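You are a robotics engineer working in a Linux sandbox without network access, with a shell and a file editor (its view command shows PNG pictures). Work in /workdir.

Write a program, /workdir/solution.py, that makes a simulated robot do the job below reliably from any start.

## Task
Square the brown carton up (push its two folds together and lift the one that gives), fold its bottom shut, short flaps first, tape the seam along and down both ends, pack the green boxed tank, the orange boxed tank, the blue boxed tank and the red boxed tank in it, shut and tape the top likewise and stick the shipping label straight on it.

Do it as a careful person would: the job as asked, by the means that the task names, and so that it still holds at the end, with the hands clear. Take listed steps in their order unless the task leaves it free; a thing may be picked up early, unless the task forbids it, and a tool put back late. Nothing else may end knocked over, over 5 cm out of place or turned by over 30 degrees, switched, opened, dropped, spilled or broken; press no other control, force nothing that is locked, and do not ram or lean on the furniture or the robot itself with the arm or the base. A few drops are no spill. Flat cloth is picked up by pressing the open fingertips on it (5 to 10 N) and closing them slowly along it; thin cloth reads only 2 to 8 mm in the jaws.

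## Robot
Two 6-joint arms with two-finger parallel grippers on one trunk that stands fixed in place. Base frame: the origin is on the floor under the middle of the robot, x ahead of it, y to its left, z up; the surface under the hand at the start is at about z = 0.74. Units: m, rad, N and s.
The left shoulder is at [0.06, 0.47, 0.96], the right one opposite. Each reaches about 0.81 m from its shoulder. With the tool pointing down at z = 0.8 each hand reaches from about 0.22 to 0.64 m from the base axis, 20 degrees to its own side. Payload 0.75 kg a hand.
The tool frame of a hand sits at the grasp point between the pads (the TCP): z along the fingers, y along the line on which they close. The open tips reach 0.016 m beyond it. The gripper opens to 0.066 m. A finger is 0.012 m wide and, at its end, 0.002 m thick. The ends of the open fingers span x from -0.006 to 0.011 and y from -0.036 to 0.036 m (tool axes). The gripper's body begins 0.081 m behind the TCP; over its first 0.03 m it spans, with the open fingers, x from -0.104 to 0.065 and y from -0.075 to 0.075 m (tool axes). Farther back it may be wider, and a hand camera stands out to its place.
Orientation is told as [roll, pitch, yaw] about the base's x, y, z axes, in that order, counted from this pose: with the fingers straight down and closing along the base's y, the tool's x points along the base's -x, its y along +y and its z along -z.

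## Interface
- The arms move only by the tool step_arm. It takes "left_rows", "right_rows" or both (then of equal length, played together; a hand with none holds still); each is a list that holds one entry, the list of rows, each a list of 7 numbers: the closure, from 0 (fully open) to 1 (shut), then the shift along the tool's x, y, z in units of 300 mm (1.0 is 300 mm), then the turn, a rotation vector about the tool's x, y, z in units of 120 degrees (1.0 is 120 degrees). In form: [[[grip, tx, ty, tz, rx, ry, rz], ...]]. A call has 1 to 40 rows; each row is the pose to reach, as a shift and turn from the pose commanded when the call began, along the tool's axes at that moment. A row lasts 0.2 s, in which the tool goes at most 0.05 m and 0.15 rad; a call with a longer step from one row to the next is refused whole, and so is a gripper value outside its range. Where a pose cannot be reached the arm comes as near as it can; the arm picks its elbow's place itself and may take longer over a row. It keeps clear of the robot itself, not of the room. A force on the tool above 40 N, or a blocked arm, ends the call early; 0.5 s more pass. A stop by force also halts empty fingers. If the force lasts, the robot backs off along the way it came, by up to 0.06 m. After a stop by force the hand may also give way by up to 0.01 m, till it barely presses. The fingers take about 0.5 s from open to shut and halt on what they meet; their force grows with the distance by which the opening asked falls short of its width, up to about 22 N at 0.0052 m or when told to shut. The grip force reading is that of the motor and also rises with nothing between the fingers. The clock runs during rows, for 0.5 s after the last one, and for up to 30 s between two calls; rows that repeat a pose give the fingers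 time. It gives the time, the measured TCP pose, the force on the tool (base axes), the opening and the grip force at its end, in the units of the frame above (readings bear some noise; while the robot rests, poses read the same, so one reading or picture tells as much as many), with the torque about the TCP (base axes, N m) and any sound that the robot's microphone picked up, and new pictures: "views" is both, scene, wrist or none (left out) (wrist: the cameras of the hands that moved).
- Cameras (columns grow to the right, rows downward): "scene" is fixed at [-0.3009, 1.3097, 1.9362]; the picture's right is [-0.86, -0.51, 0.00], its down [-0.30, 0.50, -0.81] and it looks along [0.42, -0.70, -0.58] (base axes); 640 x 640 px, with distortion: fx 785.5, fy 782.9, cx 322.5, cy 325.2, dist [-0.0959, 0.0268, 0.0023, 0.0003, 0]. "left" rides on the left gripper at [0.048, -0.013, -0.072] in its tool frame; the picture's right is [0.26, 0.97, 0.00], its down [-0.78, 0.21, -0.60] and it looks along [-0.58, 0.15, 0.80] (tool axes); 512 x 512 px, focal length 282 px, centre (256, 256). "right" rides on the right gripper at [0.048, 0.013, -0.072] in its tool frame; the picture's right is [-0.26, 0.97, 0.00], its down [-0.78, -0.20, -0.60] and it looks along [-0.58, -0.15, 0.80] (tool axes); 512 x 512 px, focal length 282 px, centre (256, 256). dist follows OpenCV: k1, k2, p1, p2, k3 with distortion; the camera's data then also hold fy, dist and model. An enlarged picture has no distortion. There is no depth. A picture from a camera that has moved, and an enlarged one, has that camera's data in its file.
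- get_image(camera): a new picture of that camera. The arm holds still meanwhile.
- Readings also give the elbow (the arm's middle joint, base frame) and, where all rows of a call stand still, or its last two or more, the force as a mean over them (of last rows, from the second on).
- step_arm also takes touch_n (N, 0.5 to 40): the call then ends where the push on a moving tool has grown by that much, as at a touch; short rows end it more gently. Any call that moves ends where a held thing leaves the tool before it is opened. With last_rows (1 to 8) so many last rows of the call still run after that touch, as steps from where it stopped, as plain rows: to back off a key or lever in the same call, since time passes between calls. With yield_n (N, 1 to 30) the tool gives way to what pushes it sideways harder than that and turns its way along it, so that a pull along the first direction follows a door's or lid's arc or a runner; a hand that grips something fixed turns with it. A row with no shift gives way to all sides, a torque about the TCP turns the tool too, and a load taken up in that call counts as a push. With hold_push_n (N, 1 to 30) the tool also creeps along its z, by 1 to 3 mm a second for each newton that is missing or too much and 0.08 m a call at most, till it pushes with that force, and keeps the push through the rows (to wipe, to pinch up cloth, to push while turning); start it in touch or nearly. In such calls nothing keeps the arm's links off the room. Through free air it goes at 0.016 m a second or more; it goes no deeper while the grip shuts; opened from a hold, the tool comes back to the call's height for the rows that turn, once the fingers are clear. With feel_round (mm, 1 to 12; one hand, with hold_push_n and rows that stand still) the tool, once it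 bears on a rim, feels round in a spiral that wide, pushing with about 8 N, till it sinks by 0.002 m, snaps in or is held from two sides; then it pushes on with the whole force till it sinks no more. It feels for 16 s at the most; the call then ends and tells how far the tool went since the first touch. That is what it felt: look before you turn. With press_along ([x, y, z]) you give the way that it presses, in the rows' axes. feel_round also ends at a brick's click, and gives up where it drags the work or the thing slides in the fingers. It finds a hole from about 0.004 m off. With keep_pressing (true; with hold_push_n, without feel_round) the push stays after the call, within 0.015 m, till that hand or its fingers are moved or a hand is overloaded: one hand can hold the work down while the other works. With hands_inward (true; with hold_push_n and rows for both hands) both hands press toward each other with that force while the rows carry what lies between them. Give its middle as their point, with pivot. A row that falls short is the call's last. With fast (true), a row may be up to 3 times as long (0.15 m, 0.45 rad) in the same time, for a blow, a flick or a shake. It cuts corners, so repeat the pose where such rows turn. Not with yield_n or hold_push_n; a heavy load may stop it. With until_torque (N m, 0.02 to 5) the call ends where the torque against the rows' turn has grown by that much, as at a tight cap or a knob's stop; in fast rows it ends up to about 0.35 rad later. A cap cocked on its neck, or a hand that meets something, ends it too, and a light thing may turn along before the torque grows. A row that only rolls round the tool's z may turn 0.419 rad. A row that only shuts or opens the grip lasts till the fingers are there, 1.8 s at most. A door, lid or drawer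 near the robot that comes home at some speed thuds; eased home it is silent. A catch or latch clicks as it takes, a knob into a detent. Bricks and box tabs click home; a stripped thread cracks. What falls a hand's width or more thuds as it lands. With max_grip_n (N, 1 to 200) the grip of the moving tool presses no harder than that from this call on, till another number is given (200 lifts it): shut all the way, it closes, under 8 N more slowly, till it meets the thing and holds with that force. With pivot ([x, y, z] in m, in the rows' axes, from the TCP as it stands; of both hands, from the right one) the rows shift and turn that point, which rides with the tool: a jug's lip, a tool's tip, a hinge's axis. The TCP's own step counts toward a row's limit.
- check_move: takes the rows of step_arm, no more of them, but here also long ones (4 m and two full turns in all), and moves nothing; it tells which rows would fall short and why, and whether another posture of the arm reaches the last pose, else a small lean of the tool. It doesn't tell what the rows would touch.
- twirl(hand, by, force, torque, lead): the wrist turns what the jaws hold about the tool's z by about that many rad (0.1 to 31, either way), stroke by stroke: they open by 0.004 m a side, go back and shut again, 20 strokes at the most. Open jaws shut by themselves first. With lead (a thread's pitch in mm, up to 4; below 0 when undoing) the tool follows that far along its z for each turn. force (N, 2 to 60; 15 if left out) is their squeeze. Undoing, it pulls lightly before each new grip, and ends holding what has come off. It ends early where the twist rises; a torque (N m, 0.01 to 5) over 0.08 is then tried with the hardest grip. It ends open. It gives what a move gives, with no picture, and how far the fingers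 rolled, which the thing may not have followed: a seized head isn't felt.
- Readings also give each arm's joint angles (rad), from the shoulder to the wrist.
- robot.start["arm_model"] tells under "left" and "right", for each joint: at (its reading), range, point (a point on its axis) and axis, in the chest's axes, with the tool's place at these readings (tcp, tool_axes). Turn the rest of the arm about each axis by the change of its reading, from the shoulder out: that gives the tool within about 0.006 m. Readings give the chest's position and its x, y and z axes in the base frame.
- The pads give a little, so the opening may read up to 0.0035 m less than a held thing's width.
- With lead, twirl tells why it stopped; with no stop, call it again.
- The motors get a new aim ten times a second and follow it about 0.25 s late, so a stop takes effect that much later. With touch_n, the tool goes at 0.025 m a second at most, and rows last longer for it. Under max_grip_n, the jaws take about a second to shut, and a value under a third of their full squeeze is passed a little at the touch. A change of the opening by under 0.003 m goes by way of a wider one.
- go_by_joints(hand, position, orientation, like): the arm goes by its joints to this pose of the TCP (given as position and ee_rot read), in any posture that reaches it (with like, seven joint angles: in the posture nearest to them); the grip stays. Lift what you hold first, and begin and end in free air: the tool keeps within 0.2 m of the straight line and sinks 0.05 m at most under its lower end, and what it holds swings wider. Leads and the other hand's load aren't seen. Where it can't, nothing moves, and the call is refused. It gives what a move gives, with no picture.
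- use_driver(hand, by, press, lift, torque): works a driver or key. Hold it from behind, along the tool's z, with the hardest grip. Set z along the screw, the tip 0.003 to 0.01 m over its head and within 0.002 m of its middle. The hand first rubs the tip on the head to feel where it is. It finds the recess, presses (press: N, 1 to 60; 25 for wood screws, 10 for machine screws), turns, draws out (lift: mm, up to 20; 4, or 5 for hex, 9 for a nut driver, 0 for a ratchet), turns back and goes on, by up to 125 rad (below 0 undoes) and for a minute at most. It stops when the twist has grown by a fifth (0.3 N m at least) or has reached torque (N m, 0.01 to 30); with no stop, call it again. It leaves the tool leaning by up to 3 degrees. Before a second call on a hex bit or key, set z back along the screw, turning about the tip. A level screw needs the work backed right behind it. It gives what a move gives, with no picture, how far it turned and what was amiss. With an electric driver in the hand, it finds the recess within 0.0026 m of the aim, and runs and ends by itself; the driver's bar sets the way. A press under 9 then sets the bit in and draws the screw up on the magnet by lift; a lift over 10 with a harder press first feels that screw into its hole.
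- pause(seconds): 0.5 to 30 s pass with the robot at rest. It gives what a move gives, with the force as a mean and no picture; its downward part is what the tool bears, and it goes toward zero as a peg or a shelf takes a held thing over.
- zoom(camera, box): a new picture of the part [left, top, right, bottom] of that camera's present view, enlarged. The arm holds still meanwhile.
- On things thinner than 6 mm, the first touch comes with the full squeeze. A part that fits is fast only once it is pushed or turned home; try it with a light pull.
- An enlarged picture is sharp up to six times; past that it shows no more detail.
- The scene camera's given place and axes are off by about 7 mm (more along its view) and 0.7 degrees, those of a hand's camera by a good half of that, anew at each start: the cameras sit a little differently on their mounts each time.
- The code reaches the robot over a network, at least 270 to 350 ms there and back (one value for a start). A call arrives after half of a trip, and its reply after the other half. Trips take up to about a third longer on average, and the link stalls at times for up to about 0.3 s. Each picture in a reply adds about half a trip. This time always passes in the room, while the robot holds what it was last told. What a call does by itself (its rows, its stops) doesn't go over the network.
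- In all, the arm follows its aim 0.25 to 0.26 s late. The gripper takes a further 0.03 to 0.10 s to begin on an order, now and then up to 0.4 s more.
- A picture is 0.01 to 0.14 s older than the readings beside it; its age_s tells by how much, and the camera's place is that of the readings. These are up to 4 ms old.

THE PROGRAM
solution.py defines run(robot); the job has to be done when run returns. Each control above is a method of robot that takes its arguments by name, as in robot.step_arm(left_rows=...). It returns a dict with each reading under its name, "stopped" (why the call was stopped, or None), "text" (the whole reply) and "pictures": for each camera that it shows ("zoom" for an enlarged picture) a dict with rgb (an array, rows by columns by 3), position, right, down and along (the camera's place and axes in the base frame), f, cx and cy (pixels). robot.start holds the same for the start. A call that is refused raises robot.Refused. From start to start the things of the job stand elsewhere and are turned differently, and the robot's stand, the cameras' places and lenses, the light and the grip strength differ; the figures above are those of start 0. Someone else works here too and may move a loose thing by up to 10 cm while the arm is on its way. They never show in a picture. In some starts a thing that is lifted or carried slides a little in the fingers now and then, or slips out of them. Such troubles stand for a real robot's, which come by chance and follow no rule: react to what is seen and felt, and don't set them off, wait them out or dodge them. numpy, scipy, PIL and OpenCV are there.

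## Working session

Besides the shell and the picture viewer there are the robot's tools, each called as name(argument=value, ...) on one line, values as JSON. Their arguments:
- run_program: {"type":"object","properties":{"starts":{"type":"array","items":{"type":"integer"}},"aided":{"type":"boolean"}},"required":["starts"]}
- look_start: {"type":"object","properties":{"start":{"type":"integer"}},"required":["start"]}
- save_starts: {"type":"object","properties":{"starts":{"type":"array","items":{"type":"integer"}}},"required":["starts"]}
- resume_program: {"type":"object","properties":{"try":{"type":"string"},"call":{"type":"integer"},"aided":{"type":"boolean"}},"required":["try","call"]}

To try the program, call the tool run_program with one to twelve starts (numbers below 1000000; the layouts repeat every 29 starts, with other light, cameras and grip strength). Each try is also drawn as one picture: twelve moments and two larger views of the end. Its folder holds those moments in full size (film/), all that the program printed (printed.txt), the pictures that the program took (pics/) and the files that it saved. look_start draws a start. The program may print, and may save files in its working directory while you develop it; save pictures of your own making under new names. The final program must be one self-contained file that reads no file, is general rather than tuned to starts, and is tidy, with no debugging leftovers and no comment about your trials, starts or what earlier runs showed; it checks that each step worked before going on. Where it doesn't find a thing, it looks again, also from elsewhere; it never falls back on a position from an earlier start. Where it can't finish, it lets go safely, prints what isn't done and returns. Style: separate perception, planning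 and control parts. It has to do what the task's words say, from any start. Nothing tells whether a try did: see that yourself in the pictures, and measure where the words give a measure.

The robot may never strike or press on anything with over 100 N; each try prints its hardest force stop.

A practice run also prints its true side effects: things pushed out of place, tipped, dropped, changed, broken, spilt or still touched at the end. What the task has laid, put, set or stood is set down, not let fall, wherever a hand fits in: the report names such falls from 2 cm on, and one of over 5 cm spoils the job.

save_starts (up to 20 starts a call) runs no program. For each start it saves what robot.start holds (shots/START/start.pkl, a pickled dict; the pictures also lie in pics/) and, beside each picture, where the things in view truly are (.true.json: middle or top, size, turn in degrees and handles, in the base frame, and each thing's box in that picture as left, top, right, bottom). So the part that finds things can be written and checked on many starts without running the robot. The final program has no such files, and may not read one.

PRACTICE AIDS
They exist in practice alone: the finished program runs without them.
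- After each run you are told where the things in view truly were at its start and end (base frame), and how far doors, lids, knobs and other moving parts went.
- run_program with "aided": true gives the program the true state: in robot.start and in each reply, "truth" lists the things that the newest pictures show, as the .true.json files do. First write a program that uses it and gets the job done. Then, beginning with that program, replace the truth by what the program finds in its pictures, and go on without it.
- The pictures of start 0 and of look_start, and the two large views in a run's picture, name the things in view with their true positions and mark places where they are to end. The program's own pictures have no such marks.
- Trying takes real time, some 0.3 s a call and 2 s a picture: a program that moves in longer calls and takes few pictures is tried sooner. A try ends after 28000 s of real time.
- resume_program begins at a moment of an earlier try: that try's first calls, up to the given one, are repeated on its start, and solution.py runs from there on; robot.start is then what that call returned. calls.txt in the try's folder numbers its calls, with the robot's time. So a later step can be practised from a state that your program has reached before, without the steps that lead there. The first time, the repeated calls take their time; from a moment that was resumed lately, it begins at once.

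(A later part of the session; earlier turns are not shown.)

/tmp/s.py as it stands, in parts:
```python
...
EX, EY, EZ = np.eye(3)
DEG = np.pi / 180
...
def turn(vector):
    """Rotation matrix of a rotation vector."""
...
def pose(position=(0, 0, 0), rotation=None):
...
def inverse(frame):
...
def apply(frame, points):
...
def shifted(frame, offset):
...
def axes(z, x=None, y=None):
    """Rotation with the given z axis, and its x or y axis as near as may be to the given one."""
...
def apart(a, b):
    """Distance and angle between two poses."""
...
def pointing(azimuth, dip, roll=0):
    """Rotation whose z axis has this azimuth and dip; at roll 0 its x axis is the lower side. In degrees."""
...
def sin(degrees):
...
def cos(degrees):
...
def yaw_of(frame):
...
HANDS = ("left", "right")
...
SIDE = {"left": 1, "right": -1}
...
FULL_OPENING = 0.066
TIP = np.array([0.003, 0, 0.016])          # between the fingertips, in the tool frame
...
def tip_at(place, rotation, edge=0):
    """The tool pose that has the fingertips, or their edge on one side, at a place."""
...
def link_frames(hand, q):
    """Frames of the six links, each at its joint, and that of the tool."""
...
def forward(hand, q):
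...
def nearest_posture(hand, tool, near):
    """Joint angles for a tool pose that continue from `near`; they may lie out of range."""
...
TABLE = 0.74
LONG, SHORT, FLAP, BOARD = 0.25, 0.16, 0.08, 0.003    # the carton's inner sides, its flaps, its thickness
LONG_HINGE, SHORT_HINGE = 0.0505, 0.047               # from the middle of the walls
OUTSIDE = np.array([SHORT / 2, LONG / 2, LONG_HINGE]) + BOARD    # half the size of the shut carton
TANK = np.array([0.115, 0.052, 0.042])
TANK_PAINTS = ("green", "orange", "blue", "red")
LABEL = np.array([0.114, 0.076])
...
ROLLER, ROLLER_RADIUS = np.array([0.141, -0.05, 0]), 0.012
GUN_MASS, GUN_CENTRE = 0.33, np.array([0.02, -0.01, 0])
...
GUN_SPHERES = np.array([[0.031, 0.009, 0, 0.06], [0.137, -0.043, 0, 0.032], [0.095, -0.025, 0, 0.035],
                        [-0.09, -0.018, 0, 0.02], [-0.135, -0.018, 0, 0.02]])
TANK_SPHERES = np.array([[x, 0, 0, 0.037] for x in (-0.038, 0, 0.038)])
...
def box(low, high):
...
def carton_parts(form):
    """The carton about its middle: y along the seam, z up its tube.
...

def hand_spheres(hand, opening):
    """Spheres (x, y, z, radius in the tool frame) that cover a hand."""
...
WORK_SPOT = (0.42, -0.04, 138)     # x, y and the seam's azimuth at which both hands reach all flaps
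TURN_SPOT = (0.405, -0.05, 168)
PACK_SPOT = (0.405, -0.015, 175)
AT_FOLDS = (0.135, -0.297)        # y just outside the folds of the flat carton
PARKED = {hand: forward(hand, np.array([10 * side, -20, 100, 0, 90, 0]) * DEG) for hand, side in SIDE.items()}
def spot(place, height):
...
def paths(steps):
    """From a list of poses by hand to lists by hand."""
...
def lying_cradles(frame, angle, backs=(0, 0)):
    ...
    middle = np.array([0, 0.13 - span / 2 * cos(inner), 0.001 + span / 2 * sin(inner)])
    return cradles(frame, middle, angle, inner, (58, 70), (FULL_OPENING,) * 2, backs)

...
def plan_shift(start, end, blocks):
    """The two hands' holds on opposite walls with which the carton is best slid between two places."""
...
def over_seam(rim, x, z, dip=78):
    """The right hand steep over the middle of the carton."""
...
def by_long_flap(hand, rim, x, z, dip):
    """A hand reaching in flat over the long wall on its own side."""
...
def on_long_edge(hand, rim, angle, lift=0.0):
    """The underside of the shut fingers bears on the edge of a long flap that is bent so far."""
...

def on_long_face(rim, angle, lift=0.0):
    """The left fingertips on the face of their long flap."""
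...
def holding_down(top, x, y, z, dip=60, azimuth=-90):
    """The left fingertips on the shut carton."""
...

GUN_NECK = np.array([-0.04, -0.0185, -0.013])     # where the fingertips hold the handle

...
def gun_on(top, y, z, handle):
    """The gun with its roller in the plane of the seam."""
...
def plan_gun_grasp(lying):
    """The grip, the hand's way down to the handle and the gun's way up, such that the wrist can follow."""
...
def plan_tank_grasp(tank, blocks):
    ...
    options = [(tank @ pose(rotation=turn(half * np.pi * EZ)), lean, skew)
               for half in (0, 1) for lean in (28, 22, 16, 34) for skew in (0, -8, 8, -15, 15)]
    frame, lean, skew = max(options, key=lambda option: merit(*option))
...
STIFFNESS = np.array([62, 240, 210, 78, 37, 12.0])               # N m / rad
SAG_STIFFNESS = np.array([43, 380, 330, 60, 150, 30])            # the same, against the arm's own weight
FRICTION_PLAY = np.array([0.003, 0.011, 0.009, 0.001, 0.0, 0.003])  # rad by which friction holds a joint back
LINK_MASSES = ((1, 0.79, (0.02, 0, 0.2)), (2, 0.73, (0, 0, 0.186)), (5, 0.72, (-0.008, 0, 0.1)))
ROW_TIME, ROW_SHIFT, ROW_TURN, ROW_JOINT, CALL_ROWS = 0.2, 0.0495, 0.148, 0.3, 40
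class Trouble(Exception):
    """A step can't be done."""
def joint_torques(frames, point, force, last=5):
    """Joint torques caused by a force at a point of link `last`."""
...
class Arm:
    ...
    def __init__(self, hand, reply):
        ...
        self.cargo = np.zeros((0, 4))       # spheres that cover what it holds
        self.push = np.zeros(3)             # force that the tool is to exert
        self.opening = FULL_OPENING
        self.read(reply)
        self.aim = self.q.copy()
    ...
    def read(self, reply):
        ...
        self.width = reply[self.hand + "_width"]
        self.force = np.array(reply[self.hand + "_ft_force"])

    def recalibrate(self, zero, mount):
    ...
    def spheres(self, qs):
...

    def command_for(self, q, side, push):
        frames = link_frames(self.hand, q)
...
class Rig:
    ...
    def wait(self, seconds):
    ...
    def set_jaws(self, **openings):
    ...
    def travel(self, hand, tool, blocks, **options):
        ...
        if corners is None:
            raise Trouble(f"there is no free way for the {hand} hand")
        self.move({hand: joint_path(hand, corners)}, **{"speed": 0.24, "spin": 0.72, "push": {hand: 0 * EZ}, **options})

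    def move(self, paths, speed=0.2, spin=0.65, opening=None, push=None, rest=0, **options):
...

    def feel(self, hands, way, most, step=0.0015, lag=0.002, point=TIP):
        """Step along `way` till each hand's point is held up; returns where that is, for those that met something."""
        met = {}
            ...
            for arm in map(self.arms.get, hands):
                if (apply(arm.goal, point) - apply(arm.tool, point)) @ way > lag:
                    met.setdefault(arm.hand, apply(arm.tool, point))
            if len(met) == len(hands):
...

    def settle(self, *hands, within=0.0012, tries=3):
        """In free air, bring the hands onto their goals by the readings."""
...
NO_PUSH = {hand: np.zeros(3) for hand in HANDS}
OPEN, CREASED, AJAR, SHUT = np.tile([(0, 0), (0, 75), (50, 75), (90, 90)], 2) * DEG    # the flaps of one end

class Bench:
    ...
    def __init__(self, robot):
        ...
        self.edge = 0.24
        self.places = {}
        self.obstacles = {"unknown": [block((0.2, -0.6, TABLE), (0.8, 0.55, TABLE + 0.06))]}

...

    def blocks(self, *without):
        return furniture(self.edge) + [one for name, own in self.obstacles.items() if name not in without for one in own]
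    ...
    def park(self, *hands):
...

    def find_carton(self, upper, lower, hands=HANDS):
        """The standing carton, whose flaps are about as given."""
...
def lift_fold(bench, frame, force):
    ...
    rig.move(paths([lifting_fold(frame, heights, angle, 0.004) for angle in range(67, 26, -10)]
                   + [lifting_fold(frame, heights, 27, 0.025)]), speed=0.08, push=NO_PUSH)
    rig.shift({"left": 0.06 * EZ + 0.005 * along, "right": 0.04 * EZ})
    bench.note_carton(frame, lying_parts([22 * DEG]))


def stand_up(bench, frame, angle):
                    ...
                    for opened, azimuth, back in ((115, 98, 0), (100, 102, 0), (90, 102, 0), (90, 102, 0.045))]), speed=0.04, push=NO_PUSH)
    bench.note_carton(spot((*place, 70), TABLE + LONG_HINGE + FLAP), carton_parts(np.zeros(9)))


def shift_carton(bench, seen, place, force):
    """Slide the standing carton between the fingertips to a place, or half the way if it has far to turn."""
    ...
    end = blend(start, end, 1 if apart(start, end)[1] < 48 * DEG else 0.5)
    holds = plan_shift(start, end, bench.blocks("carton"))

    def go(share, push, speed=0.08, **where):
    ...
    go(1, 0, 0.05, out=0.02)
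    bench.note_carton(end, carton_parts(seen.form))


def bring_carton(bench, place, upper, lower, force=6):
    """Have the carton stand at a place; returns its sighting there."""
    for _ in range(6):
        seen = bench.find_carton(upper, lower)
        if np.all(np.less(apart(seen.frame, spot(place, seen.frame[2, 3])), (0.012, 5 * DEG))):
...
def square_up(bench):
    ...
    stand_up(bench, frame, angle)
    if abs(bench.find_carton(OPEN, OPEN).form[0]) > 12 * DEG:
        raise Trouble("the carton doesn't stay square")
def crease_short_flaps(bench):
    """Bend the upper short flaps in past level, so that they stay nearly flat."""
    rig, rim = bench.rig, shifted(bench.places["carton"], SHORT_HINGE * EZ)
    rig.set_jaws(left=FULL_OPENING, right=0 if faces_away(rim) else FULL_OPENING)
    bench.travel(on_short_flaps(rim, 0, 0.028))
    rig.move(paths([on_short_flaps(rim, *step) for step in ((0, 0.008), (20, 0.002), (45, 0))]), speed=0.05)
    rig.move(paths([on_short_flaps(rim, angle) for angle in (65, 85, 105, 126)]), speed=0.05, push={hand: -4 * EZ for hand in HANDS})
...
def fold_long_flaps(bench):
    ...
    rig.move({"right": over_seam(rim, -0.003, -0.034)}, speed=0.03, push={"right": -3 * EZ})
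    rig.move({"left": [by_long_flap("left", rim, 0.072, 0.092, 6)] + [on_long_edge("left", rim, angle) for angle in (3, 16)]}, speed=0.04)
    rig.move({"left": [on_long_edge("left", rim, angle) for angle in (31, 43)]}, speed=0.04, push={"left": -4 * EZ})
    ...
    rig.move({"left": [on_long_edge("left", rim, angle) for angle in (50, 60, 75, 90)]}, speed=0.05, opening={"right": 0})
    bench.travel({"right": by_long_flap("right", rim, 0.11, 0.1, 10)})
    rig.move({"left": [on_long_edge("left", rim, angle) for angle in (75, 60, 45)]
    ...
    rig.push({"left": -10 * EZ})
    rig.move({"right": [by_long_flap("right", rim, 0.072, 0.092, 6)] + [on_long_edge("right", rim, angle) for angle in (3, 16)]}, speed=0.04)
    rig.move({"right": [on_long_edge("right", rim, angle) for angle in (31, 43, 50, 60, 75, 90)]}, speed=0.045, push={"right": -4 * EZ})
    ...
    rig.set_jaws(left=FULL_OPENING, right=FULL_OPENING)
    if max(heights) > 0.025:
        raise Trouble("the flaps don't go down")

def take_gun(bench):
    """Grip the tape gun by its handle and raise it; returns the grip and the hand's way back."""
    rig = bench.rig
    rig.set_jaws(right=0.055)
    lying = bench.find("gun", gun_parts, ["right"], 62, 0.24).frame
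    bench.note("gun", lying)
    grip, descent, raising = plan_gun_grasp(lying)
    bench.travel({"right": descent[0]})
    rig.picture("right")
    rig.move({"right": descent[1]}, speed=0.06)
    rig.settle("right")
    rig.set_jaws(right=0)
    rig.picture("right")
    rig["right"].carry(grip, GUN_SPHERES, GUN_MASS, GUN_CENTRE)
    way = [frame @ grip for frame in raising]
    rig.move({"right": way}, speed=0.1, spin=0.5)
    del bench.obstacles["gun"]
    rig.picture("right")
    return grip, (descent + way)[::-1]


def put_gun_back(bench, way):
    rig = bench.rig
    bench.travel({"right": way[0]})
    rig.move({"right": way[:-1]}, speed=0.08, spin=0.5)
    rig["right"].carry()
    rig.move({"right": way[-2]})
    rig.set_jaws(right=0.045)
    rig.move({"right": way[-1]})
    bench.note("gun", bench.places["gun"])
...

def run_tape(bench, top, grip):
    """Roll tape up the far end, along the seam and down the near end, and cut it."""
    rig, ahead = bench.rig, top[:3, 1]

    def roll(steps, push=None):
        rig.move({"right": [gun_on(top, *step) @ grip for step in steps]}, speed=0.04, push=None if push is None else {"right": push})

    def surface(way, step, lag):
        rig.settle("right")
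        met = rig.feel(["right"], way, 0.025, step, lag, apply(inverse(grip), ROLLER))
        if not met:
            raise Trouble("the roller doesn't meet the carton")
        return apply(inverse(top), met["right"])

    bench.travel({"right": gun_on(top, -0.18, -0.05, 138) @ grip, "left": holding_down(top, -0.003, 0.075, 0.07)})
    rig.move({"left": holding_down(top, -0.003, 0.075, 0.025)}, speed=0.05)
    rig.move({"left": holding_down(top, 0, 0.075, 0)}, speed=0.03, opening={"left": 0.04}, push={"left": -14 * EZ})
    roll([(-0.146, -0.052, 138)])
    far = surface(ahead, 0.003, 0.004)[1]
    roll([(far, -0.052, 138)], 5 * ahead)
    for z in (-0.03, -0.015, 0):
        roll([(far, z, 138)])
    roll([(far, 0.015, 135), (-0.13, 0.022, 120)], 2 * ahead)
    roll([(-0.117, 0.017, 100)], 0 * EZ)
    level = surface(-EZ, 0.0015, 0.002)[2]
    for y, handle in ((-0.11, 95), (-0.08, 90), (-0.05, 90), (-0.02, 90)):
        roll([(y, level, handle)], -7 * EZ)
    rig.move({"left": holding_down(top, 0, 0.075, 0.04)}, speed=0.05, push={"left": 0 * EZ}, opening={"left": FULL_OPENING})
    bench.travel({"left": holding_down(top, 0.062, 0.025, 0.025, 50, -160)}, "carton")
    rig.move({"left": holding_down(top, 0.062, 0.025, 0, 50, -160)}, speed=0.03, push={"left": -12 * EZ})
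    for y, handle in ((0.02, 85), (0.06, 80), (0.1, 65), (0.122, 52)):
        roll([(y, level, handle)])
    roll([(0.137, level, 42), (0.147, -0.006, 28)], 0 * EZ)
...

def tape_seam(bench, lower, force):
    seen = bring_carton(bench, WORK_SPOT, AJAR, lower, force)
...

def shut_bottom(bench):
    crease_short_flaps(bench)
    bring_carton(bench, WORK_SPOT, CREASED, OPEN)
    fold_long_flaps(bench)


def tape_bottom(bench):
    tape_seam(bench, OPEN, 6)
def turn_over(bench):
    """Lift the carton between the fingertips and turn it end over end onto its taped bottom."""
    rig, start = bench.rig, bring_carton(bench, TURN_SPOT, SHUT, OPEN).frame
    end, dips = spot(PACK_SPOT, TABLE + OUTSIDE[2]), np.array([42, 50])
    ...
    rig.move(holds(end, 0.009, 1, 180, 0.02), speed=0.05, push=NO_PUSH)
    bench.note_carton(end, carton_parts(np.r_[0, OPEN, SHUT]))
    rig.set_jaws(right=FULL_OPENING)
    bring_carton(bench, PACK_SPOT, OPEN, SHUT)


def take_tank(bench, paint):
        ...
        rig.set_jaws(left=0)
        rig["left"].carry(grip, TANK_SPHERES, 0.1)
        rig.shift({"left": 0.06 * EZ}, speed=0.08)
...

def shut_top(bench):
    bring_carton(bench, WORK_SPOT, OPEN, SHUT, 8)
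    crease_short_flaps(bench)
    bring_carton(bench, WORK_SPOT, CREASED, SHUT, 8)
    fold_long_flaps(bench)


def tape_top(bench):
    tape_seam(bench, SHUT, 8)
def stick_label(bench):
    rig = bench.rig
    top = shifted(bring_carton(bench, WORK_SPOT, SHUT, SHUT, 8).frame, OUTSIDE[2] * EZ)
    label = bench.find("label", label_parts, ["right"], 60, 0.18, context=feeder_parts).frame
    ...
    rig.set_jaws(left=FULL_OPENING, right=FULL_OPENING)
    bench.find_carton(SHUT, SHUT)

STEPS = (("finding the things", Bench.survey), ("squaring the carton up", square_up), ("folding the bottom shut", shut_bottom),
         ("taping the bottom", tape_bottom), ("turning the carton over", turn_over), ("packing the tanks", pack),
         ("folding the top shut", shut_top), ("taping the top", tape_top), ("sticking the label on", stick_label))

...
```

```bash
cd /workdir && cat exp/harness.py && cat v.py && wc sim/replica.py && cat ed.py
```

```text
# ---------------- development harness ----------------
import pickle,time,traceback,sys
np.set_printoptions(precision=4,suppress=True,linewidth=200)
LOG=open('log.txt','w'); META=open('meta.pkl','wb'); MARKS=open('marks.pkl','wb'); SEEN=open('seen.pkl','wb'); CAMS=open('cams.pkl','wb')
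def log(*a): print(re.sub(' +',' ',' '.join(map(str,a))).replace('[ ','['),file=LOG,flush=True)
def mm(v): return np.round(np.asarray(v)*1000).astype(int)
def caller():
    f=sys._getframe(1)
    while f and not(JOBLINE<f.f_lineno<ENDLINE and f.f_code.co_name not in('travel','look','park','roll','press','<listcomp>')): f=f.f_back
    return f'{f.f_code.co_name}:{f.f_lineno-JOBLINE}' if f else '?'
class Rec:
    def __init__(s,robot,n=0): s._r=robot; s.start=robot.start; s.Refused=robot.Refused; s.n=n; s.f=open('rec.pkl','wb'); s.bench=None; s.last=robot.start; s.busy=False
    def __getattr__(s,name):
        def call(**k):
            s.n+=1; r=s.last=getattr(s._r,name)(**k); who=caller()
            d={a:b for a,b in r.items() if a!='pictures'}; d.update(n=s.n,call=name,args=k,wall=time.time(),who=who,zero={h:a.zero for h,a in s.bench.rig.arms.items()},carton=s.bench.places.get('carton'),grip=getattr(s.bench.rig['right'],'_grip',None))
            pickle.dump(d,s.f); s.f.flush()
            if name=='step_arm' and SHOTS and re.match(SHOTS,who) and 'LOCAL' not in globals():
                im=s.zoom(camera='scene',box=[235,225,475,465])['pictures']['zoom']['rgb']; pickle.dump(dict(n=s.n-1,who=who,rgb=cv2.resize(im,(400,400),interpolation=cv2.INTER_AREA)),CAMS); CAMS.flush()
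            return r
        return call
_picture=Rig.picture
def picture(s,h):
    p=_picture(s,h); a=s[h]; p.n=s.robot.n
    pickle.dump(dict(n=p.n,who=caller(),h=h,reading=a.reading,width=a.width,beside=p.beside,truth=s.robot.last.get('truth'),f=p.focal,cx=p.centre[0]+.5,cy=p.centre[1]+.5,png=cv2.imencode('.png',p.raw)[1],cal=dict(zero=a.zero,mount=a.mount,gain=a.gain)),META); META.flush(); return p
Rig.picture=picture
_carry=Arm.carry
def carry(s,*a): _carry(s,*a); s._grip=a[0] if a else None
Arm.carry=carry
_locate=locate
def locate(model,near,pictures,*a,**k):
    s=_locate(model,near,pictures,*a,**k)
    pickle.dump(dict(who=caller(),ns=[p.n for p in pictures],name=model.__qualname__.split('.')[0],parts=model(s.form),near=near,frame=s.frame,form=s.form,support=s.support,count=s.count,args={a:b for a,b in k.items() if a!='context'}),SEEN); SEEN.flush(); return s
def run(robot):
    st=pickle.loads(RESUME) if RESUME else None
    rec=Rec(robot,st['n'] if st else 0); bench=rec.bench=Bench(rec); first=0
    if st:
        first=st['step']; vars(bench).update(st['bench'])
        for h,a in bench.rig.arms.items():
            vars(a).update(st['arms'][h])
            if st.get('mid'): a.read(robot.start); a.aim=a.q; a.unsure=True; a.command=forward(h,a.reading)
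    for k in range(first,LAST+2):
        m=dict(n=rec.n,step=k,bench={a:b for a,b in vars(bench).items() if a!='rig'},arms={h:vars(a) for h,a in bench.rig.arms.items()})
        if 'LOCAL' in globals(): m['sim']=robot.save()
        pickle.dump(m,MARKS); MARKS.flush(); log('STEP',k,'call',rec.n)
        if k>LAST or k>=len(STEPS): break
        try: STEPS[k][1](bench)
        except Exception as e:
            tb=e.__traceback__
            while tb.tb_next: tb=tb.tb_next
            V=tb.tb_frame.f_locals
            if 'after' in V: log('q',(V['q']/DEG).round(),(V['after']/DEG).round(),mm(V['spare']))
            log('FAIL',rec.n,repr(e)[:200],*[f'{f.name}:{f.lineno-JOBLINE*(f.lineno>JOBLINE)}' for f in traceback.extract_tb(e.__traceback__)[1:]]); break
#!/usr/bin/env python3
"""v.py log RUN | calls RUN [regex] [cols] | seen RUN [regex] | fits RUN regex [size] | pics RUN regex [size] | shots RUN [regex] [size]; regex also 'a-b' for call numbers"""
import sys,os; sys.path.insert(0,'/workdir/exp')
from recs import *
os.chdir('/workdir')
def load(d,name):
    out=[]
    if os.path.exists(f'{d}/{name}.pkl'):
        f=open(f'{d}/{name}.pkl','rb')
        while f.peek(1): out.append(pickle.load(f))
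    return out
def mm(v): return ','.join(str(int(round(x*1000))) for x in np.ravel(v))
def dg(v): return ','.join(str(int(round(x/DEG))) for x in np.ravel(v))
def pic(m):
    a=FakeArm(m['h']); a.reading,a.width=m['reading'],m['width']; vars(a).update(m['cal']); p=Picture(dict(m,rgb=cv2.imdecode(m['png'],1)),a,m['beside']); p.meta=m; return p
def named(T,n): return next((t for t in T or [] if t['name']==n),None)
def carton(T):
    c=named(T,'brown carton'); W=[t for t in T or [] if t['name'].endswith('wall')]
    if not c or not W: return None
    th=180-W[0]['now'] if 'back' in W[0]['name'] else W[0]['now']; ax=np.array(W[0].get('axis',EZ),float); L,R,B=[named(T,f'brown carton {w} wall') for w in('left','right','back')]
    mid=(np.array(L['centre'])+R['centre'])/2 if L and R else (np.array(B['centre'])+c['centre'])/2 if B else np.array(c['centre'])
    az=np.arctan2(*np.subtract(L['centre'],R['centre'])[1::-1])/DEG if L and R else c['yaw']
    return mid,170+wrap(az-170,180),th,np.arccos(min(1,abs(unit(ax)[2])))/DEG
def flaps(T,e): return ','.join(f"{t['now']:.0f}" if (t:=named(T,f'brown carton {w} {e} flap')) else '_' for w in('left','right','front','back'))
def tool(r,h): return forward(h,joints_from_reading(h,r[h+'_joint angles'])+r['zero'][h])
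def true_roller(r):
    T=r['truth']; t=named(T,'red tape gun'); c=carton(T); G=tool(r,'right')@inverse(r['grip']); W=[named(T,'brown carton'+w) for w in('',' back wall')]
    if not(t and c and all(W)): return None
    mid=(np.array(W[0]['centre'])+W[1]['centre'])/2; az=yaw_of(r['carton'])/DEG+90; az+=wrap(W[0]['yaw']-az,180); N=spot((*mid[:2],az),mid[2]+OUTSIDE[2])
    a,b=G[:3,:3]@unit([.0935,.018,0]),unit(np.subtract(t['centre'],t['handles'][0])); w=np.cross(a,b)
    return apply(inverse(N),t['centre']+turn(w)@G[:3,:3]@ROLLER),w@G[:3,:3]/DEG
def pick(rx,x):
    if re.fullmatch(r'[\d,-]+',rx): return any(int(p.split('-')[0])<=x['n']<=int(p.split('-')[-1]) for p in rx.split(','))
    return re.match(rx,x['who'])
if __name__=='__main__':
  cmd,run,*A=sys.argv[1:]; rx=A[0] if A else ''; ims=[]
  for d in sorted(glob.glob(f"runs/{run.replace(':','_start')}"+'*'*(':' not in run))):
    tag=d.split('start')[-1]; label=lambda im,t:cv2.putText(np.ascontiguousarray(im),f'{tag}:{t}',(4,im.shape[0]//18),0,im.shape[0]/520,(255,255,0),2)
    if cmd=='log': print(tag,*[l.strip().replace('STEP ','S').replace(' call ','@') for l in open(d+'/log.txt')],sep=' | ')
    if cmd=='calls':
        cols=A[1] if len(A)>1 else 'ct'; R=load(d,'rec')
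        for r,nx in zip(R,R[1:]): r['truth']=nx.get('truth') if nx['call']=='zoom' else r.get('truth')
        R=[r for r in R if 'left_width' in r and pick(rx,r)]; print('#',tag)
        for r,nx in zip(R,R[1:]+[{}]):
            if nx.get('who')==r['who'] and 'a' not in cols and not r['stopped'] and not r.get('heard'): continue
            T=r.get('truth'); c=carton(T); o=[r['n'],r['who'].split(':')[-1]]; C=r['carton'] if r['carton'] is not None else np.eye(4)
            if 'c' in cols and c: o+=[f'C{mm(c[0])} az{c[1]:.0f} th{c[2]:.1f} t{c[3]:.0f}']
            if 'k' in cols and c: N=inverse(spot((*c[0][:2],c[1]),c[0][2])); o+=[f"K{mm(p)}/{wrap(t['yaw']-c[1]-90,180):.0f}" for t in T if t['name']=='boxed tank' and np.linalg.norm((p:=apply(N,t['centre']))[:2])<.15]
            if 'b' in cols: o+=[flaps(T,'bottom')]
            if 'u' in cols: o+=[flaps(T,'top')]
            for h in HANDS:
                if 't' in cols or h[0] in cols: o+=[h[0].upper()+mm(apply(inverse(C)@tool(r,h),TIP))]+[f"w{r[h+'_width']*1000:.1f}"]*('w' in cols)+['F'+mm(np.array(r[h+'_ft_force'])@C[:3,:3]/1000)]*('f' in cols)
            if 'g' in cols and r.get('grip') is not None: o+=['G'+mm(apply(inverse(C)@tool(r,'right')@inverse(r['grip']),ROLLER)-OUTSIDE*EZ),f"w{r['right_width']*1000:.1f}"]+(['T'+mm(t[0]),f'd{t[1][2]:.0f}'] if (t:=true_roller(r)) else [])
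            print(*o,(r['stopped'] or '')[:50],r.get('heard') or '')
    if cmd in('seen','fits'):
        M={m['n']:m for m in load(d,'meta')}
        for s in load(d,'seen'):
            s['n']=s['ns'][-1] if s['ns'] else 0
            if not(pick(rx,s) or re.match(rx,s['name'])) or not s['ns']: continue
            T=[t for n in s['ns'] for t in M[n]['truth'] or []]; F=s['frame']; c=carton(T); t=None
            if s['name']=='carton_parts': tr=c and f'{mm(c[0])} az{c[1]:.0f} th{c[2]:.0f} b{flaps(T,"bottom")} u{flaps(T,"top")}'
            else:
                t=min([t for t in T if t['name']==dict(lyi='brown carton',tan='boxed tank',gun='red tape gun',lab='shipping label').get(s['name'][:3])],key=lambda t:np.linalg.norm(t['centre']-F[:3,3]),default=None); tr=t and f"d{mm(F[:3,3]-t['centre'])} {wrap(yaw_of(F)/DEG-t['yaw'],90):.0f}"
            print(tag,s['n'],s['name'][:5],f"{s['support']:.2f}/{s['count']}",mm(F[:3,3]),dg(yaw_of(F)+np.pi/2*(t is None)),dg(s['form']),'| true',tr)
            if cmd=='fits': ims+=[label(draw(pic(M[n]),s['parts'],F),n) for n in s['ns']]
    if cmd=='pics': ims+=[label(cv2.imdecode(m['png'],1),m['n']) for m in load(d,'meta') if pick(rx,m)]
    if cmd=='shots': ims+=[label(m['rgb'],m['n']) for m in load(d,'cams') if pick(rx,m)]
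  if ims: size=int(A[1]) if len(A)>1 else 300; sheet(ims,int(A[2]) if len(A)>2 else min(len(ims),1300//size),size); print(len(ims),'pictures')
  205  1141 19015 sim/replica.py
"""tiny edit helper: from ed import *; sub(file_no, old, new); func(file_no, name, new_source)"""
import glob,re
def path(n): return glob.glob(f'/workdir/src/{n}_*.py')[0] if isinstance(n,int) else '/workdir/'+n
def sub(n,old,new,count=1):
    s=open(path(n)).read(); assert s.count(old)>=1 and (count==0 or s.count(old)==count),(old,s.count(old)); open(path(n),'w').write(s.replace(old,new))
def func(n,name,new):
    s=open(path(n)).read(); m=re.search(r'^( *)def '+name+r'\(.*?(?=\n+(?!\1 )(?: *)\S|\Z)',s,re.S|re.M); assert m,name
    rest=s[m.end():]; open(path(n),'w').write(s[:m.start()]+new.strip('\n')+(rest or '\n') if new.strip() else s[:m.start()]+rest.lstrip('\n'))
```

```bash
cd /workdir && cp -r src /tmp/src_055 && cat > /tmp/e1.py <<'EOF'
from ed import *
# ---- plans
sub(5,"PACK_SPOT = (0.405, -0.015, 175)","PACK_SPOT = (0.425, -0.015, 175)")
sub(5,"inner, (58, 70), (FULL_OPENING,) * 2, backs)","inner, (max(58, 86 - angle), 70), (FULL_OPENING,) * 2, backs)")
sub(5,"GUN_NECK = np.array([-0.04, -0.0185, -0.013]) ","GUN_NECK = np.array([-0.04, -0.0185, -0.017]) ")
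sub(5,"for lean in (28, 22, 16, 34)","for lean in (28, 22, 34)")
sub(5,'''def on_long_face(''','''def onto_long_edge(hand, rim, angle):
    """The way from outside onto the edge of a long flap that stands at this angle, and on till it leans in."""
    angle = min(angle, 10)
    x, z = 0.072 - 0.074 * sin(angle), 0.011 + 0.081 * cos(angle)
    return ([by_long_flap(hand, rim, x + 0.04, 0.1, 10), by_long_flap(hand, rim, x, z, 6)]
            + [on_long_edge(hand, rim, bend) for bend in np.linspace(angle + 3, 16, 4)])


def on_long_face(''')
func(5,"tank_in",'''
def inside_long_flaps(carton, xs, z):
    """The shut fingers of both hands behind their long flaps, so far from the seam and so high over the hinges."""
    return {hand: carton @ tip_at((side * x, 0, LONG_HINGE + z), pointing(90 + 90 * side, 70, 180))
            for (hand, side), x in zip(SIDE.items(), xs)}


def way_into(carton, grip, y, roll):
    """The left hand's way down to stand a tank across the carton. Near its ends the hand is rolled toward the middle."""
    tools = []
    for height, inset, dip in ((0.205, 0.035, 50), (0.11, 0.025, 62), (0.052, 0.025, 62), (-0.001, 0, 62)):
        tool = tip_at((-0.04, 0, 0), turn(roll * DEG * EX) @ pointing(180, dip))
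        corners = apply(tool @ inverse(grip), box(-TANK / 2, TANK / 2))
        offset = 0, y - inset * np.sign(roll) - corners[:, 1].mean(), height - SHORT_HINGE - corners[:, 2].min()
        tools.append(carton @ shifted(tool, offset))
    return tools
''')
sub(5,"AT_FOLDS = (0.135, -0.297)        #","BERTHS = ((-0.082, -30), (0.082, 30), (-0.032, 0), (0.032, 0))    # y and roll with which the tanks are set down\nAT_FOLDS = (0.135, -0.297)         #")
# ---- travel
sub(4,'''def hand_spheres(''','''def block_of(corners):
    """The obstacle that a placed box is."""
    sides = corners[[4, 2, 1]] - corners[0]
    lengths = np.linalg.norm(sides, axis=1)
    return inverse(pose(corners.mean(axis=0), sides.T / lengths)), lengths / 2


def hand_spheres(''')
sub(2,"TANK_PAINTS = (","TANK_MASS = 0.05\nTANK_PAINTS = (")
# ---- control
sub(6,"LINK_MASSES = (","TORQUE_NOISE = np.array([0.25, 2.5, 1.8, 0.1, 0.06, 0.04])       # N m that friction may hide\nLINK_MASSES = (")
sub(6,"        self.push = np.zeros(3)             # force that the tool is to exert\n","        self.push = np.zeros(3)             # force that the tool is to exert\n        self.point = np.zeros(3)            # where it exerts that, in the tool frame\n")
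func(6,"carry",'''
    def carry(self, grip=np.eye(4), spheres=np.zeros((0, 4)), mass=0.0, centre=np.zeros(3), point=np.zeros(3)):
        """Note what the hand holds; `grip` is the tool's pose in that thing's frame."""
        self.load, self.point = (mass, apply(inverse(grip), centre)), apply(inverse(grip), point)
        self.cargo = np.c_[apply(inverse(grip), spheres[:, :3]), spheres[:, 3]]
''')
func(6,"command_for",'''
    def lead(self, q, push):
        """By how much the commanded angles have to lead for the joints to bear the weights and a push."""
        frames = link_frames(self.hand, q)
        own = sum(joint_torques(frames, apply(frames[link], centre), -9.81 * mass * EZ, link)
                  for link, mass, centre in LINK_MASSES)
        outer = joint_torques(frames, apply(frames[-1], self.load[1]), 9.81 * self.load[0] * EZ)
        outer += joint_torques(frames, apply(frames[-1], self.point), push)
        return outer / STIFFNESS - own / SAG_STIFFNESS

    def command_for(self, q, side, push):
        return forward(self.hand, q - self.zero + self.lead(q, push) + side * self.play + self.trim)

    def pressing(self, directions):
        """The force (N) that the joints' give shows along the z axis of `directions`, and the give there (m / N).

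        Little force is expected along the x axis.
        """
        frames = link_frames(self.hand, self.q)
        given = nearest_posture(self.hand, self.command, self.reading)[0] - self.reading - self.lead(self.q, 0 * EZ)
        levers = np.array([joint_torques(frames, apply(frames[-1], self.point), way) for way in directions.T])
        weighed = levers / TORQUE_NOISE ** 2
        force = np.linalg.solve(weighed @ levers.T + np.diag([1, 0.01, 0.01]), weighed @ (given * STIFFNESS))
        return force[2], levers[2] ** 2 @ (1 / STIFFNESS)
''')
sub(6,"        self.force = np.array(reply[self.hand + \"_ft_force\"])\n","")
sub(6,"""            raise Trouble(f"there is no free way for the {hand} hand")
""","""            raise Trouble(f"there is no free way for the {hand} hand")
        arm.trim = np.zeros(6)
""")
sub(6,"def feel(self, hands, way, most, step=0.0015, lag=0.002, point=TIP):\n        \"\"\"Step along `way` till each hand's point is held up; returns where that is, for those that met something.\"\"\"",
"def feel(self, hands, way, most, step=0.0015):\n        \"\"\"Step along `way` till each hand's tips are held up; returns where that is, for those that met something.\"\"\"")
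sub(6,"""                if (apply(arm.goal, point) - apply(arm.tool, point)) @ way > lag:
                    met.setdefault(arm.hand, apply(arm.tool, point))""","""                if (apply(arm.goal, TIP) - arm.tip) @ way > 0.002:
                    met.setdefault(arm.hand, arm.tip)""")
sub(6,"    def settle(self,",'''    def stroke(self, hand, tools, directions, force):
        """Lead the working point over a surface, pressing along the z axis of `directions`.

        A stretch at whose end it pressed too little or had strayed is gone over again.
        """
        arm, way = self[hand], directions[:, 2]
        for before, tool in zip(tools[:1] + tools, tools):
            for attempt in range(7):
                self.move({hand: [before, tool] if attempt else tool}, speed=0.04, push={hand: force * way})
                felt, give = arm.pressing(directions)
                miss = (apply(tool, arm.point) - apply(arm.tool, arm.point)) @ directions
                if abs(miss[2]) > 0.028 or attempt == 6:
                    raise Trouble("the roller doesn't bear on the carton")
                correction = 0.7 * directions @ (*miss[:2], (force - felt) * give)
                arm.trim = arm.trim + nearest_posture(hand, shifted(tool, correction), arm.aim)[0] - arm.aim
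                if felt > 0.76 * force and np.abs(miss[:2]).max() < 0.007:
                    break

    def settle(self,''')
# ---- job
sub(7,"OPEN, CREASED, AJAR, SHUT = np.tile([(0, 0), (0, 75), (50, 75), (90, 90)], 2) * DEG    # the flaps of one end","LONG_FLAPS, SHORT_FLAPS = np.array([0, 2]), np.array([1, 3])      # the upper ones, the left hand's first")
sub(7,"        self.places = {}\n","        self.flaps = np.zeros(8)            # the angles (degrees) at which the carton's flaps are expected\n        self.places = {}\n")
sub(7,"    def blocks(self,",'''    def note_standing_carton(self, frame, form=None):
        form = np.r_[0, self.flaps * DEG] if form is None else form
        self.note_carton(frame, carton_parts(np.r_[form[0], np.maximum(form[1:], 0)]))
        self.obstacles["flaps"] = [block_of(apply(frame, corners))
                                   for (_, corners), angle in zip(carton_parts(form)[1::3], self.flaps) if angle <= 0]

    def blocks(self,''')
func(7,"find_carton",'''
    def find_carton(self, hands=HANDS):
        unsure = np.r_[0.1, np.repeat([0.15, 0.03], 4) * (self.flaps < 90)]
        seen = self.find("carton", carton_parts, hands, 38, 0.42, form=np.r_[0, self.flaps * DEG], unsure=unsure)
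        self.note_standing_carton(seen.frame, seen.form)
        return seen
''')
sub(7,"bench.note_carton(spot((*place, 70), TABLE + LONG_HINGE + FLAP), carton_parts(np.zeros(9)))","bench.note_standing_carton(spot((*place, 70), TABLE + LONG_HINGE + FLAP))")
sub(7,"def shift_carton(bench, seen, place, force):","def shift_carton(bench, seen, place):")
sub(7,"    holds = plan_shift(start, end, bench.blocks(\"carton\"))\n","    holds, force = plan_shift(start, end, bench.blocks(\"carton\")), 8 if bench.flaps[4:].any() else 6\n")
sub(7,"    bench.note_carton(end, carton_parts(seen.form))","    bench.note_standing_carton(end, seen.form)")
sub(7,"def bring_carton(bench, place, upper, lower, force=6):","def bring_carton(bench, place):")
sub(7,"bench.find_carton(upper, lower)","bench.find_carton()")
sub(7,"shift_carton(bench, seen, place, force)","shift_carton(bench, seen, place)")
sub(7,"bench.find_carton(OPEN, OPEN)","bench.find_carton()")
sub(7,"""speed=0.08, push=NO_PUSH)
    rig.set_jaws(right=FULL_OPENING)
""","""speed=0.08, push=NO_PUSH)
    rig.set_jaws(right=FULL_OPENING)
    bench.flaps[SHORT_FLAPS] = 75
""")
sub(7,"""    rig, rim = bench.rig, shifted(bench.places["carton"], SHORT_HINGE * EZ)
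    rig.set_jaws(left=0)
    bench.travel({"right": over_seam(rim, 0, 0.11), "left": by_long_flap("left", rim, 0.13, 0.1, 10)})
""","""    rig, seen = bench.rig, bring_carton(bench, WORK_SPOT)
    rim = shifted(seen.frame, SHORT_HINGE * EZ)
    left_way, right_way = (onto_long_edge(hand, rim, angle) for hand, angle in zip(HANDS, seen.form[1 + LONG_FLAPS] / DEG))
    rig.set_jaws(left=0)
    bench.travel({"right": over_seam(rim, 0, 0.11), "left": left_way[0]})
""")
sub(7,"""[by_long_flap("left", rim, 0.072, 0.092, 6)] + [on_long_edge("left", rim, angle) for angle in (3, 16)]""","left_way[1:]")
sub(7,"""by_long_flap("right", rim, 0.11, 0.1, 10)""","right_way[0]")
sub(7,"""[by_long_flap("right", rim, 0.072, 0.092, 6)] + [on_long_edge("right", rim, angle) for angle in (3, 16)]""","right_way[1:]")
sub(7,"    if max(heights) > 0.025:","    bench.flaps[LONG_FLAPS] = 50\n    if max(heights) > 0.025:")
func(7,"take_gun",'''
def take_gun(bench):
    """Grip the tape gun by its handle and raise it; returns the grip and the hand's way back."""
    rig = bench.rig
    for _ in range(5):
        rig.set_jaws(right=0.055)
        lying = bench.find("gun", gun_parts, ["right"], 62, 0.24).frame
        bench.note("gun", lying)
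        grip, descent, raising = plan_gun_grasp(lying)
        bench.travel({"right": descent[0]}, rest=1)
        seen = locate(gun_parts, lying, [rig.picture("right")])
        if seen.good and apart(seen.frame, lying)[0] > 0.012:
            bench.note("gun", seen.frame)
            continue
        rig.move({"right": descent[1]}, speed=0.06)
        rig.settle("right")
        rig.set_jaws(right=0)
        if abs(rig["right"].width - 0.022) < 0.004:
            rig["right"].carry(grip, GUN_SPHERES, GUN_MASS, GUN_CENTRE, ROLLER)
            way = [frame @ grip for frame in raising]
            rig.move({"right": way}, speed=0.1, spin=0.5)
            if rig["right"].width > 0.015:
                del bench.obstacles["gun"]
                return grip, (descent + way)[::-1]
            rig["right"].carry()
        rig.set_jaws(right=0.055)
        rig.shift({"right": 0.05 * EZ})
    raise Trouble("the tape gun can't be taken")
''')
func(7,"run_tape",'''
def run_tape(bench, top, grip):
    """Roll tape up the far end, along the seam and down the near end, and cut it."""
    rig, (across, ahead, _) = bench.rig, top[:3, :3].T
    end, level = OUTSIDE[1] + ROLLER_RADIUS, ROLLER_RADIUS
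    bench.travel({"right": gun_on(top, -0.17, 0.07, 110) @ grip})
    bench.look(["left"], apply(top, (0, -0.17, 0.08)), 25, 0.26, azimuth=yaw_of(top) / DEG - 90)
    line = shifted(top, -0.003 * across)

    def lead(*steps):
        rig.move({"right": [gun_on(line, *step) @ grip for step in steps]}, speed=0.05, push=NO_PUSH)

    def roll(way, force, *steps):
        rig.stroke("right", [gun_on(line, *step) @ grip for step in steps], axes(way, x=across), force)

    bench.travel({"left": holding_down(top, -0.003, 0.075, 0.07)})
    lead((-0.185, 0.02, 130), (-0.17, -0.055, 143))
    rig.move({"left": holding_down(top, -0.003, 0.075, 0.025)}, speed=0.05)
    rig.move({"left": holding_down(top, 0, 0.075, 0)}, speed=0.03, opening={"left": 0.04}, push={"left": -14 * EZ})
    roll(ahead, 4.3, *((-end, z, 143) for z in (-0.055, -0.04, -0.023, -0.006)))
    lead((-end, 0.004, 141), (-end, 0.015, 135), (-0.13, 0.021, 120), (-0.121, 0.016, 100))
    roll(-EZ, 6, (-0.121, level, 100), (-0.1, level, 94), *((y, level, 90) for y in (-0.075, -0.05, -0.02)))
    rig.move({"left": holding_down(top, 0, 0.075, 0.04)}, speed=0.05, push=NO_PUSH, opening={"left": FULL_OPENING})
    bench.travel({"left": holding_down(top, 0.062, 0.025, 0.025, 50, -160)}, "carton")
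    rig.move({"left": holding_down(top, 0.062, 0.025, 0, 50, -160)}, speed=0.03, push={"left": -12 * EZ})
    roll(-EZ, 6, *((y, level, handle) for y, handle in ((-0.015, 90), (0.015, 86), (0.045, 82), (0.075, 76), (0.1, 68), (0.121, 60))))
    lead((0.132, 0.018, 45), (end + 0.005, 0.01, 30), (end + 0.008, -0.011, 20))
    roll(-ahead, 4.3, *((end, z, 20) for z in (-0.011, -0.025, -0.04, -0.055)))
    lead((end, -0.055, 45), (end + 0.002, -0.055, 60), (end + 0.01, -0.055, 80))
    lead((0.2, -0.055, 60), (0.24, -0.055, 60))
    rig.shift({"left": 0.05 * EZ}, push=NO_PUSH)
''')
func(7,"tape_seam",'''
def tape_seam(bench):
    carton = bring_carton(bench, WORK_SPOT).frame
    top = shifted(carton, OUTSIDE[2] * EZ)
    grip, way_back = take_gun(bench)
    run_tape(bench, top, grip)
    bench.flaps[:4] = 90
    bench.note_standing_carton(carton)
    bench.park("left")
    put_gun_back(bench, way_back)
    bench.look(["left"], apply(top, (0, 0.08, -0.01)), 40, 0.28, azimuth=-55)
    bench.look(["right"], apply(top, (0, -0.1, -0.02)), 35, 0.26, azimuth=100, spin=90)
''')
func(7,"shut_bottom",'''
def shut_bottom(bench):
    crease_short_flaps(bench)
    fold_long_flaps(bench)
''')
func(7,"tape_bottom","")
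func(7,"tape_top","")
sub(7,'("taping the bottom", tape_bottom)','("taping the bottom", tape_seam)')
sub(7,'("taping the top", tape_top)','("taping the top", tape_seam)')
sub(7,"bring_carton(bench, TURN_SPOT, SHUT, OPEN)","bring_carton(bench, TURN_SPOT)")
sub(7,"""    bench.note_carton(end, carton_parts(np.r_[0, OPEN, SHUT]))
    rig.set_jaws(right=FULL_OPENING)
    bring_carton(bench, PACK_SPOT, OPEN, SHUT)
""",'''    bench.flaps = np.roll(bench.flaps, 4)
    bench.note_standing_carton(end)
    rig.set_jaws(right=FULL_OPENING)


def flare_long_flaps(bench, seen):
    """Bend the upper long flaps outward, both at once so that the carton stays put."""
    rig, behind = bench.rig, SHORT / 2 - FLAP * np.sin(seen.form[1 + LONG_FLAPS]) - 0.017
    rig.set_jaws(left=0, right=0)
    bench.travel(inside_long_flaps(seen.frame, behind, 0.1))
    rig.move(paths([inside_long_flaps(seen.frame, *step) for step in ((behind, 0.068), ((0.09, 0.09), 0.061), ((0.122, 0.122), 0.055))]), speed=0.04)
    rig.wait(5)
    rig.move(paths([inside_long_flaps(seen.frame, (0.085, 0.085), z) for z in (0.07, 0.11)]), speed=0.06)
    rig.set_jaws(left=FULL_OPENING, right=FULL_OPENING)
    bench.flaps[LONG_FLAPS] = -16
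    bench.note_standing_carton(seen.frame)
''')
sub(7,"carry(grip, TANK_SPHERES, 0.1)","carry(grip, TANK_SPHERES, TANK_MASS)")
func(7,"pack",'''
def stow_tank(bench, grip, y, roll):
    """Set the held tank down in the carton."""
    rig, way = bench.rig, way_into(bench.find_carton(["right"]).frame, grip, y, roll)
    bench.travel({"left": way[0]})
    rig.picture("left")
    rig.move({"left": way[1:3]}, speed=0.08)
    rig.settle("left")
    rig.move({"left": way[3]}, speed=0.04)
    rig["left"].carry()
    rig.set_jaws(left=0.064 if roll else 0.058)
    rig.move({"left": way[2]}, speed=0.05)
    rig.move({"left": way[1::-1]}, speed=0.12)


def pack(bench):
    """Stand the tanks side by side across the carton, the outer ones first."""
    flare_long_flaps(bench, bring_carton(bench, PACK_SPOT))
    bench.park("right")
    for paint, berth in zip(TANK_PAINTS, BERTHS):
        stow_tank(bench, take_tank(bench, paint), *berth)
    bench.look(["left"], bench.places["carton"][:3, 3], 80, 0.3, azimuth=-90, spin=180)
''')
func(7,"shut_top",'''
def shut_top(bench):
    bring_carton(bench, WORK_SPOT)
    crease_short_flaps(bench)
    fold_long_flaps(bench)
''')
sub(7,"bring_carton(bench, WORK_SPOT, SHUT, SHUT, 8)","bring_carton(bench, WORK_SPOT)")
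sub(7,"bench.find_carton(SHUT, SHUT)","bench.find_carton()")
sub('exp/harness.py',"'roll','press',","'roll','lead','press',")
EOF
PYTHONPATH=. python3 /tmp/e1.py && ./mk.py 8 out=/tmp/s.py && time ./two.sh 0 8
```

```text
STEP 0 call 0 0s | seen 9s [440 70] 0 [2] | STEP 1 call 4 9s | seen 15s [442 69] 0 [2] | seen 51s [441 54] 0 [22] | seen 87s [379 -66] 72 [4 0 0 0 0 0 0 0 0] | STEP 2 call 40 87s | seen 109s [380 -67] 72 [-1 0 90 0 91 0 0 0 0] | seen 130s [402 -53] 106 [-1 0 90 0 91 0 0 0 0] | seen 152s [418 -40] 139 [0 0 90 0 91 0 0 0 0] | STEP 3 call 87 204s | seen 213s [415 -46] 140 [-1 70 90 68 92 0 0 0 0] | STEP 4 call 138 333s | seen 338s [421 -48] 140 [2 90 90 90 90 0 0 0 0] | seen 357s [403 -49] 169 [0 90 90 90 90 0 0 0 0] | STEP 5 call 160 384s | seen 393s [416 -14] 175 [2 0 0 0 0 90 90 90 90] | seen 432s [416 -16] 176 [2 -33 0 -34 0 90 90 90 90] | seen 460s [419 -13] 175 [2 -33 0 -34 0 90 90 90 90] | seen 490s [418 -15] 176 [2 -33 0 -34 0 90 90 90 90] | seen 517s [417 -12] 175 [2 -33 0 -34 0 90 90 90 90] | STEP 6 call 225 538s | seen 544s [416 -15] 175 [2 -33 0 -34 0 90 90 90 90] | q [-29. 67. 43. -58. 83. 110.] [-30. 78. 22. -57. 92. 102.] 3 | FAIL 234 Trouble("the left hand can't reach where it has to go") shut_top:449 bring_carton:204 shift_carton:192 go:184 move:1196 rows_for:43 rows_for:1095 556s
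TIGHT ?r.far=10 430l.far=20
CONTACTS left.finger0~table@27.7-58.9 left.finger1~table@27.7-27.7 right.finger1~table@28.7-33.2 feeder~gun.roller@28.8-315.8 carton.front-bottom~right.cam@161.9-170.0 carton~gun.roller@247.3-295.3 carton~gun.plate2@295.3-296.1 carton~gun.roll@296.1-300.0 left.finger0~tank.green@426.0-499.9 left.finger1~tank.green@426.0-440.7 carton~tank.green@439.9-556.3 left.finger0~tank.orange@456.1-470.8 left.finger1~tank.orange@456.1-528.5 carton~tank.orange@470.0-556.3 left.finger0~tank.blue@486.2-528.4 left.finger1~tank.blue@486.2-498.9 tank.blue~tank.green@497.3-497.3 carton~tank.blue@498.1-556.3 left.finger0~tank.red@512.9-527.3 left.finger1~tank.red@512.9-527.3 tank.orange~tank.red@525.5-526.1 carton~tank.red@527.4-556.3
MOVED carton 192 gun 7 green 394 orange 388 blue 398 red 495
sim 556s wall 71s
======
STEP 0 call 0 0s | seen 9s [447 10] 3 [2] | STEP 1 call 4 9s | seen 30s [451 4] 0 [2] | seen 65s [451 -11] 0 [22] | seen 101s [441 -66] 73 [4 0 0 0 0 0 0 0 0] | STEP 2 call 45 101s | seen 124s [441 -67] 73 [0 0 89 0 91 0 0 0 0] | seen 144s [432 -53] 106 [-1 0 89 0 90 0 0 0 0] | seen 165s [417 -40] 139 [-1 0 89 0 90 0 0 0 0] | STEP 3 call 92 217s | seen 227s [415 -44] 140 [-1 70 90 68 91 0 0 1 0] | STEP 4 call 149 355s | seen 360s [421 -46] 142 [2 90 90 90 90 0 0 0 0] | seen 378s [403 -49] 169 [0 90 90 90 90 0 0 0 0] | STEP 5 call 171 405s | seen 414s [416 -14] 175 [2 0 0 0 0 90 90 90 90] | seen 454s [416 -16] 176 [2 -33 0 -34 0 90 90 90 90] | seen 481s [419 -13] 175 [2 -33 0 -34 0 90 90 90 90] | seen 510s [418 -15] 176 [2 -33 0 -34 0 90 90 90 90] | seen 542s [417 -12] 175 [2 -33 0 -34 0 90 90 90 90] | STEP 6 call 240 564s | seen 570s [416 -15] 175 [2 -33 0 -33 0 90 90 90 90] | q [-29. 67. 43. -58. 83. 110.] [-30. 78. 22. -57. 92. 102.] 3 | FAIL 249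 Trouble("the left hand can't reach where it has to go") shut_top:449 bring_carton:204 shift_carton:192 go:184 move:1196 rows_for:43 rows_for:1095 582s
TIGHT 184l.q4=8 275r.q6=7 280r.q6=7 286r.q6=6 299r.q6=6 303r.q6=7 305r.q6=7 430l.far=20 432l.q2=7 434l.q2=7
CONTACTS left.finger1~table@41.5-41.6 left.finger0~table@41.5-72.7 right.finger1~table@42.5-45.4 left.finger0~tank.green@70.5-522.6 carton.front-bottom~right.cam@175.5-184.0 carton~gun.roller@264.6-317.7 carton~gun.plate2@317.7-318.6 carton~gun.roll@318.6-322.4 left.finger1~tank.green@448.9-463.7 carton~tank.green@462.9-582.4 left.finger0~tank.orange@476.7-489.4 left.finger1~tank.orange@476.7-554.6 carton~tank.orange@488.6-582.4 left.finger0~tank.blue@506.5-554.5 left.finger1~tank.blue@506.5-522.6 tank.blue~tank.green@520.8-521.2 carton~tank.blue@521.2-582.4 left.finger0~tank.red@538.4-554.8 left.finger1~tank.red@538.4-553.4 tank.orange~tank.red@551.6-552.0 carton~tank.red@552.7-582.4
MOVED carton 142 green 328 orange 374 blue 324 red 409
sim 582s wall 73s
real	1m14.213s
user	2m24.809s
sys	0m0.369s
```

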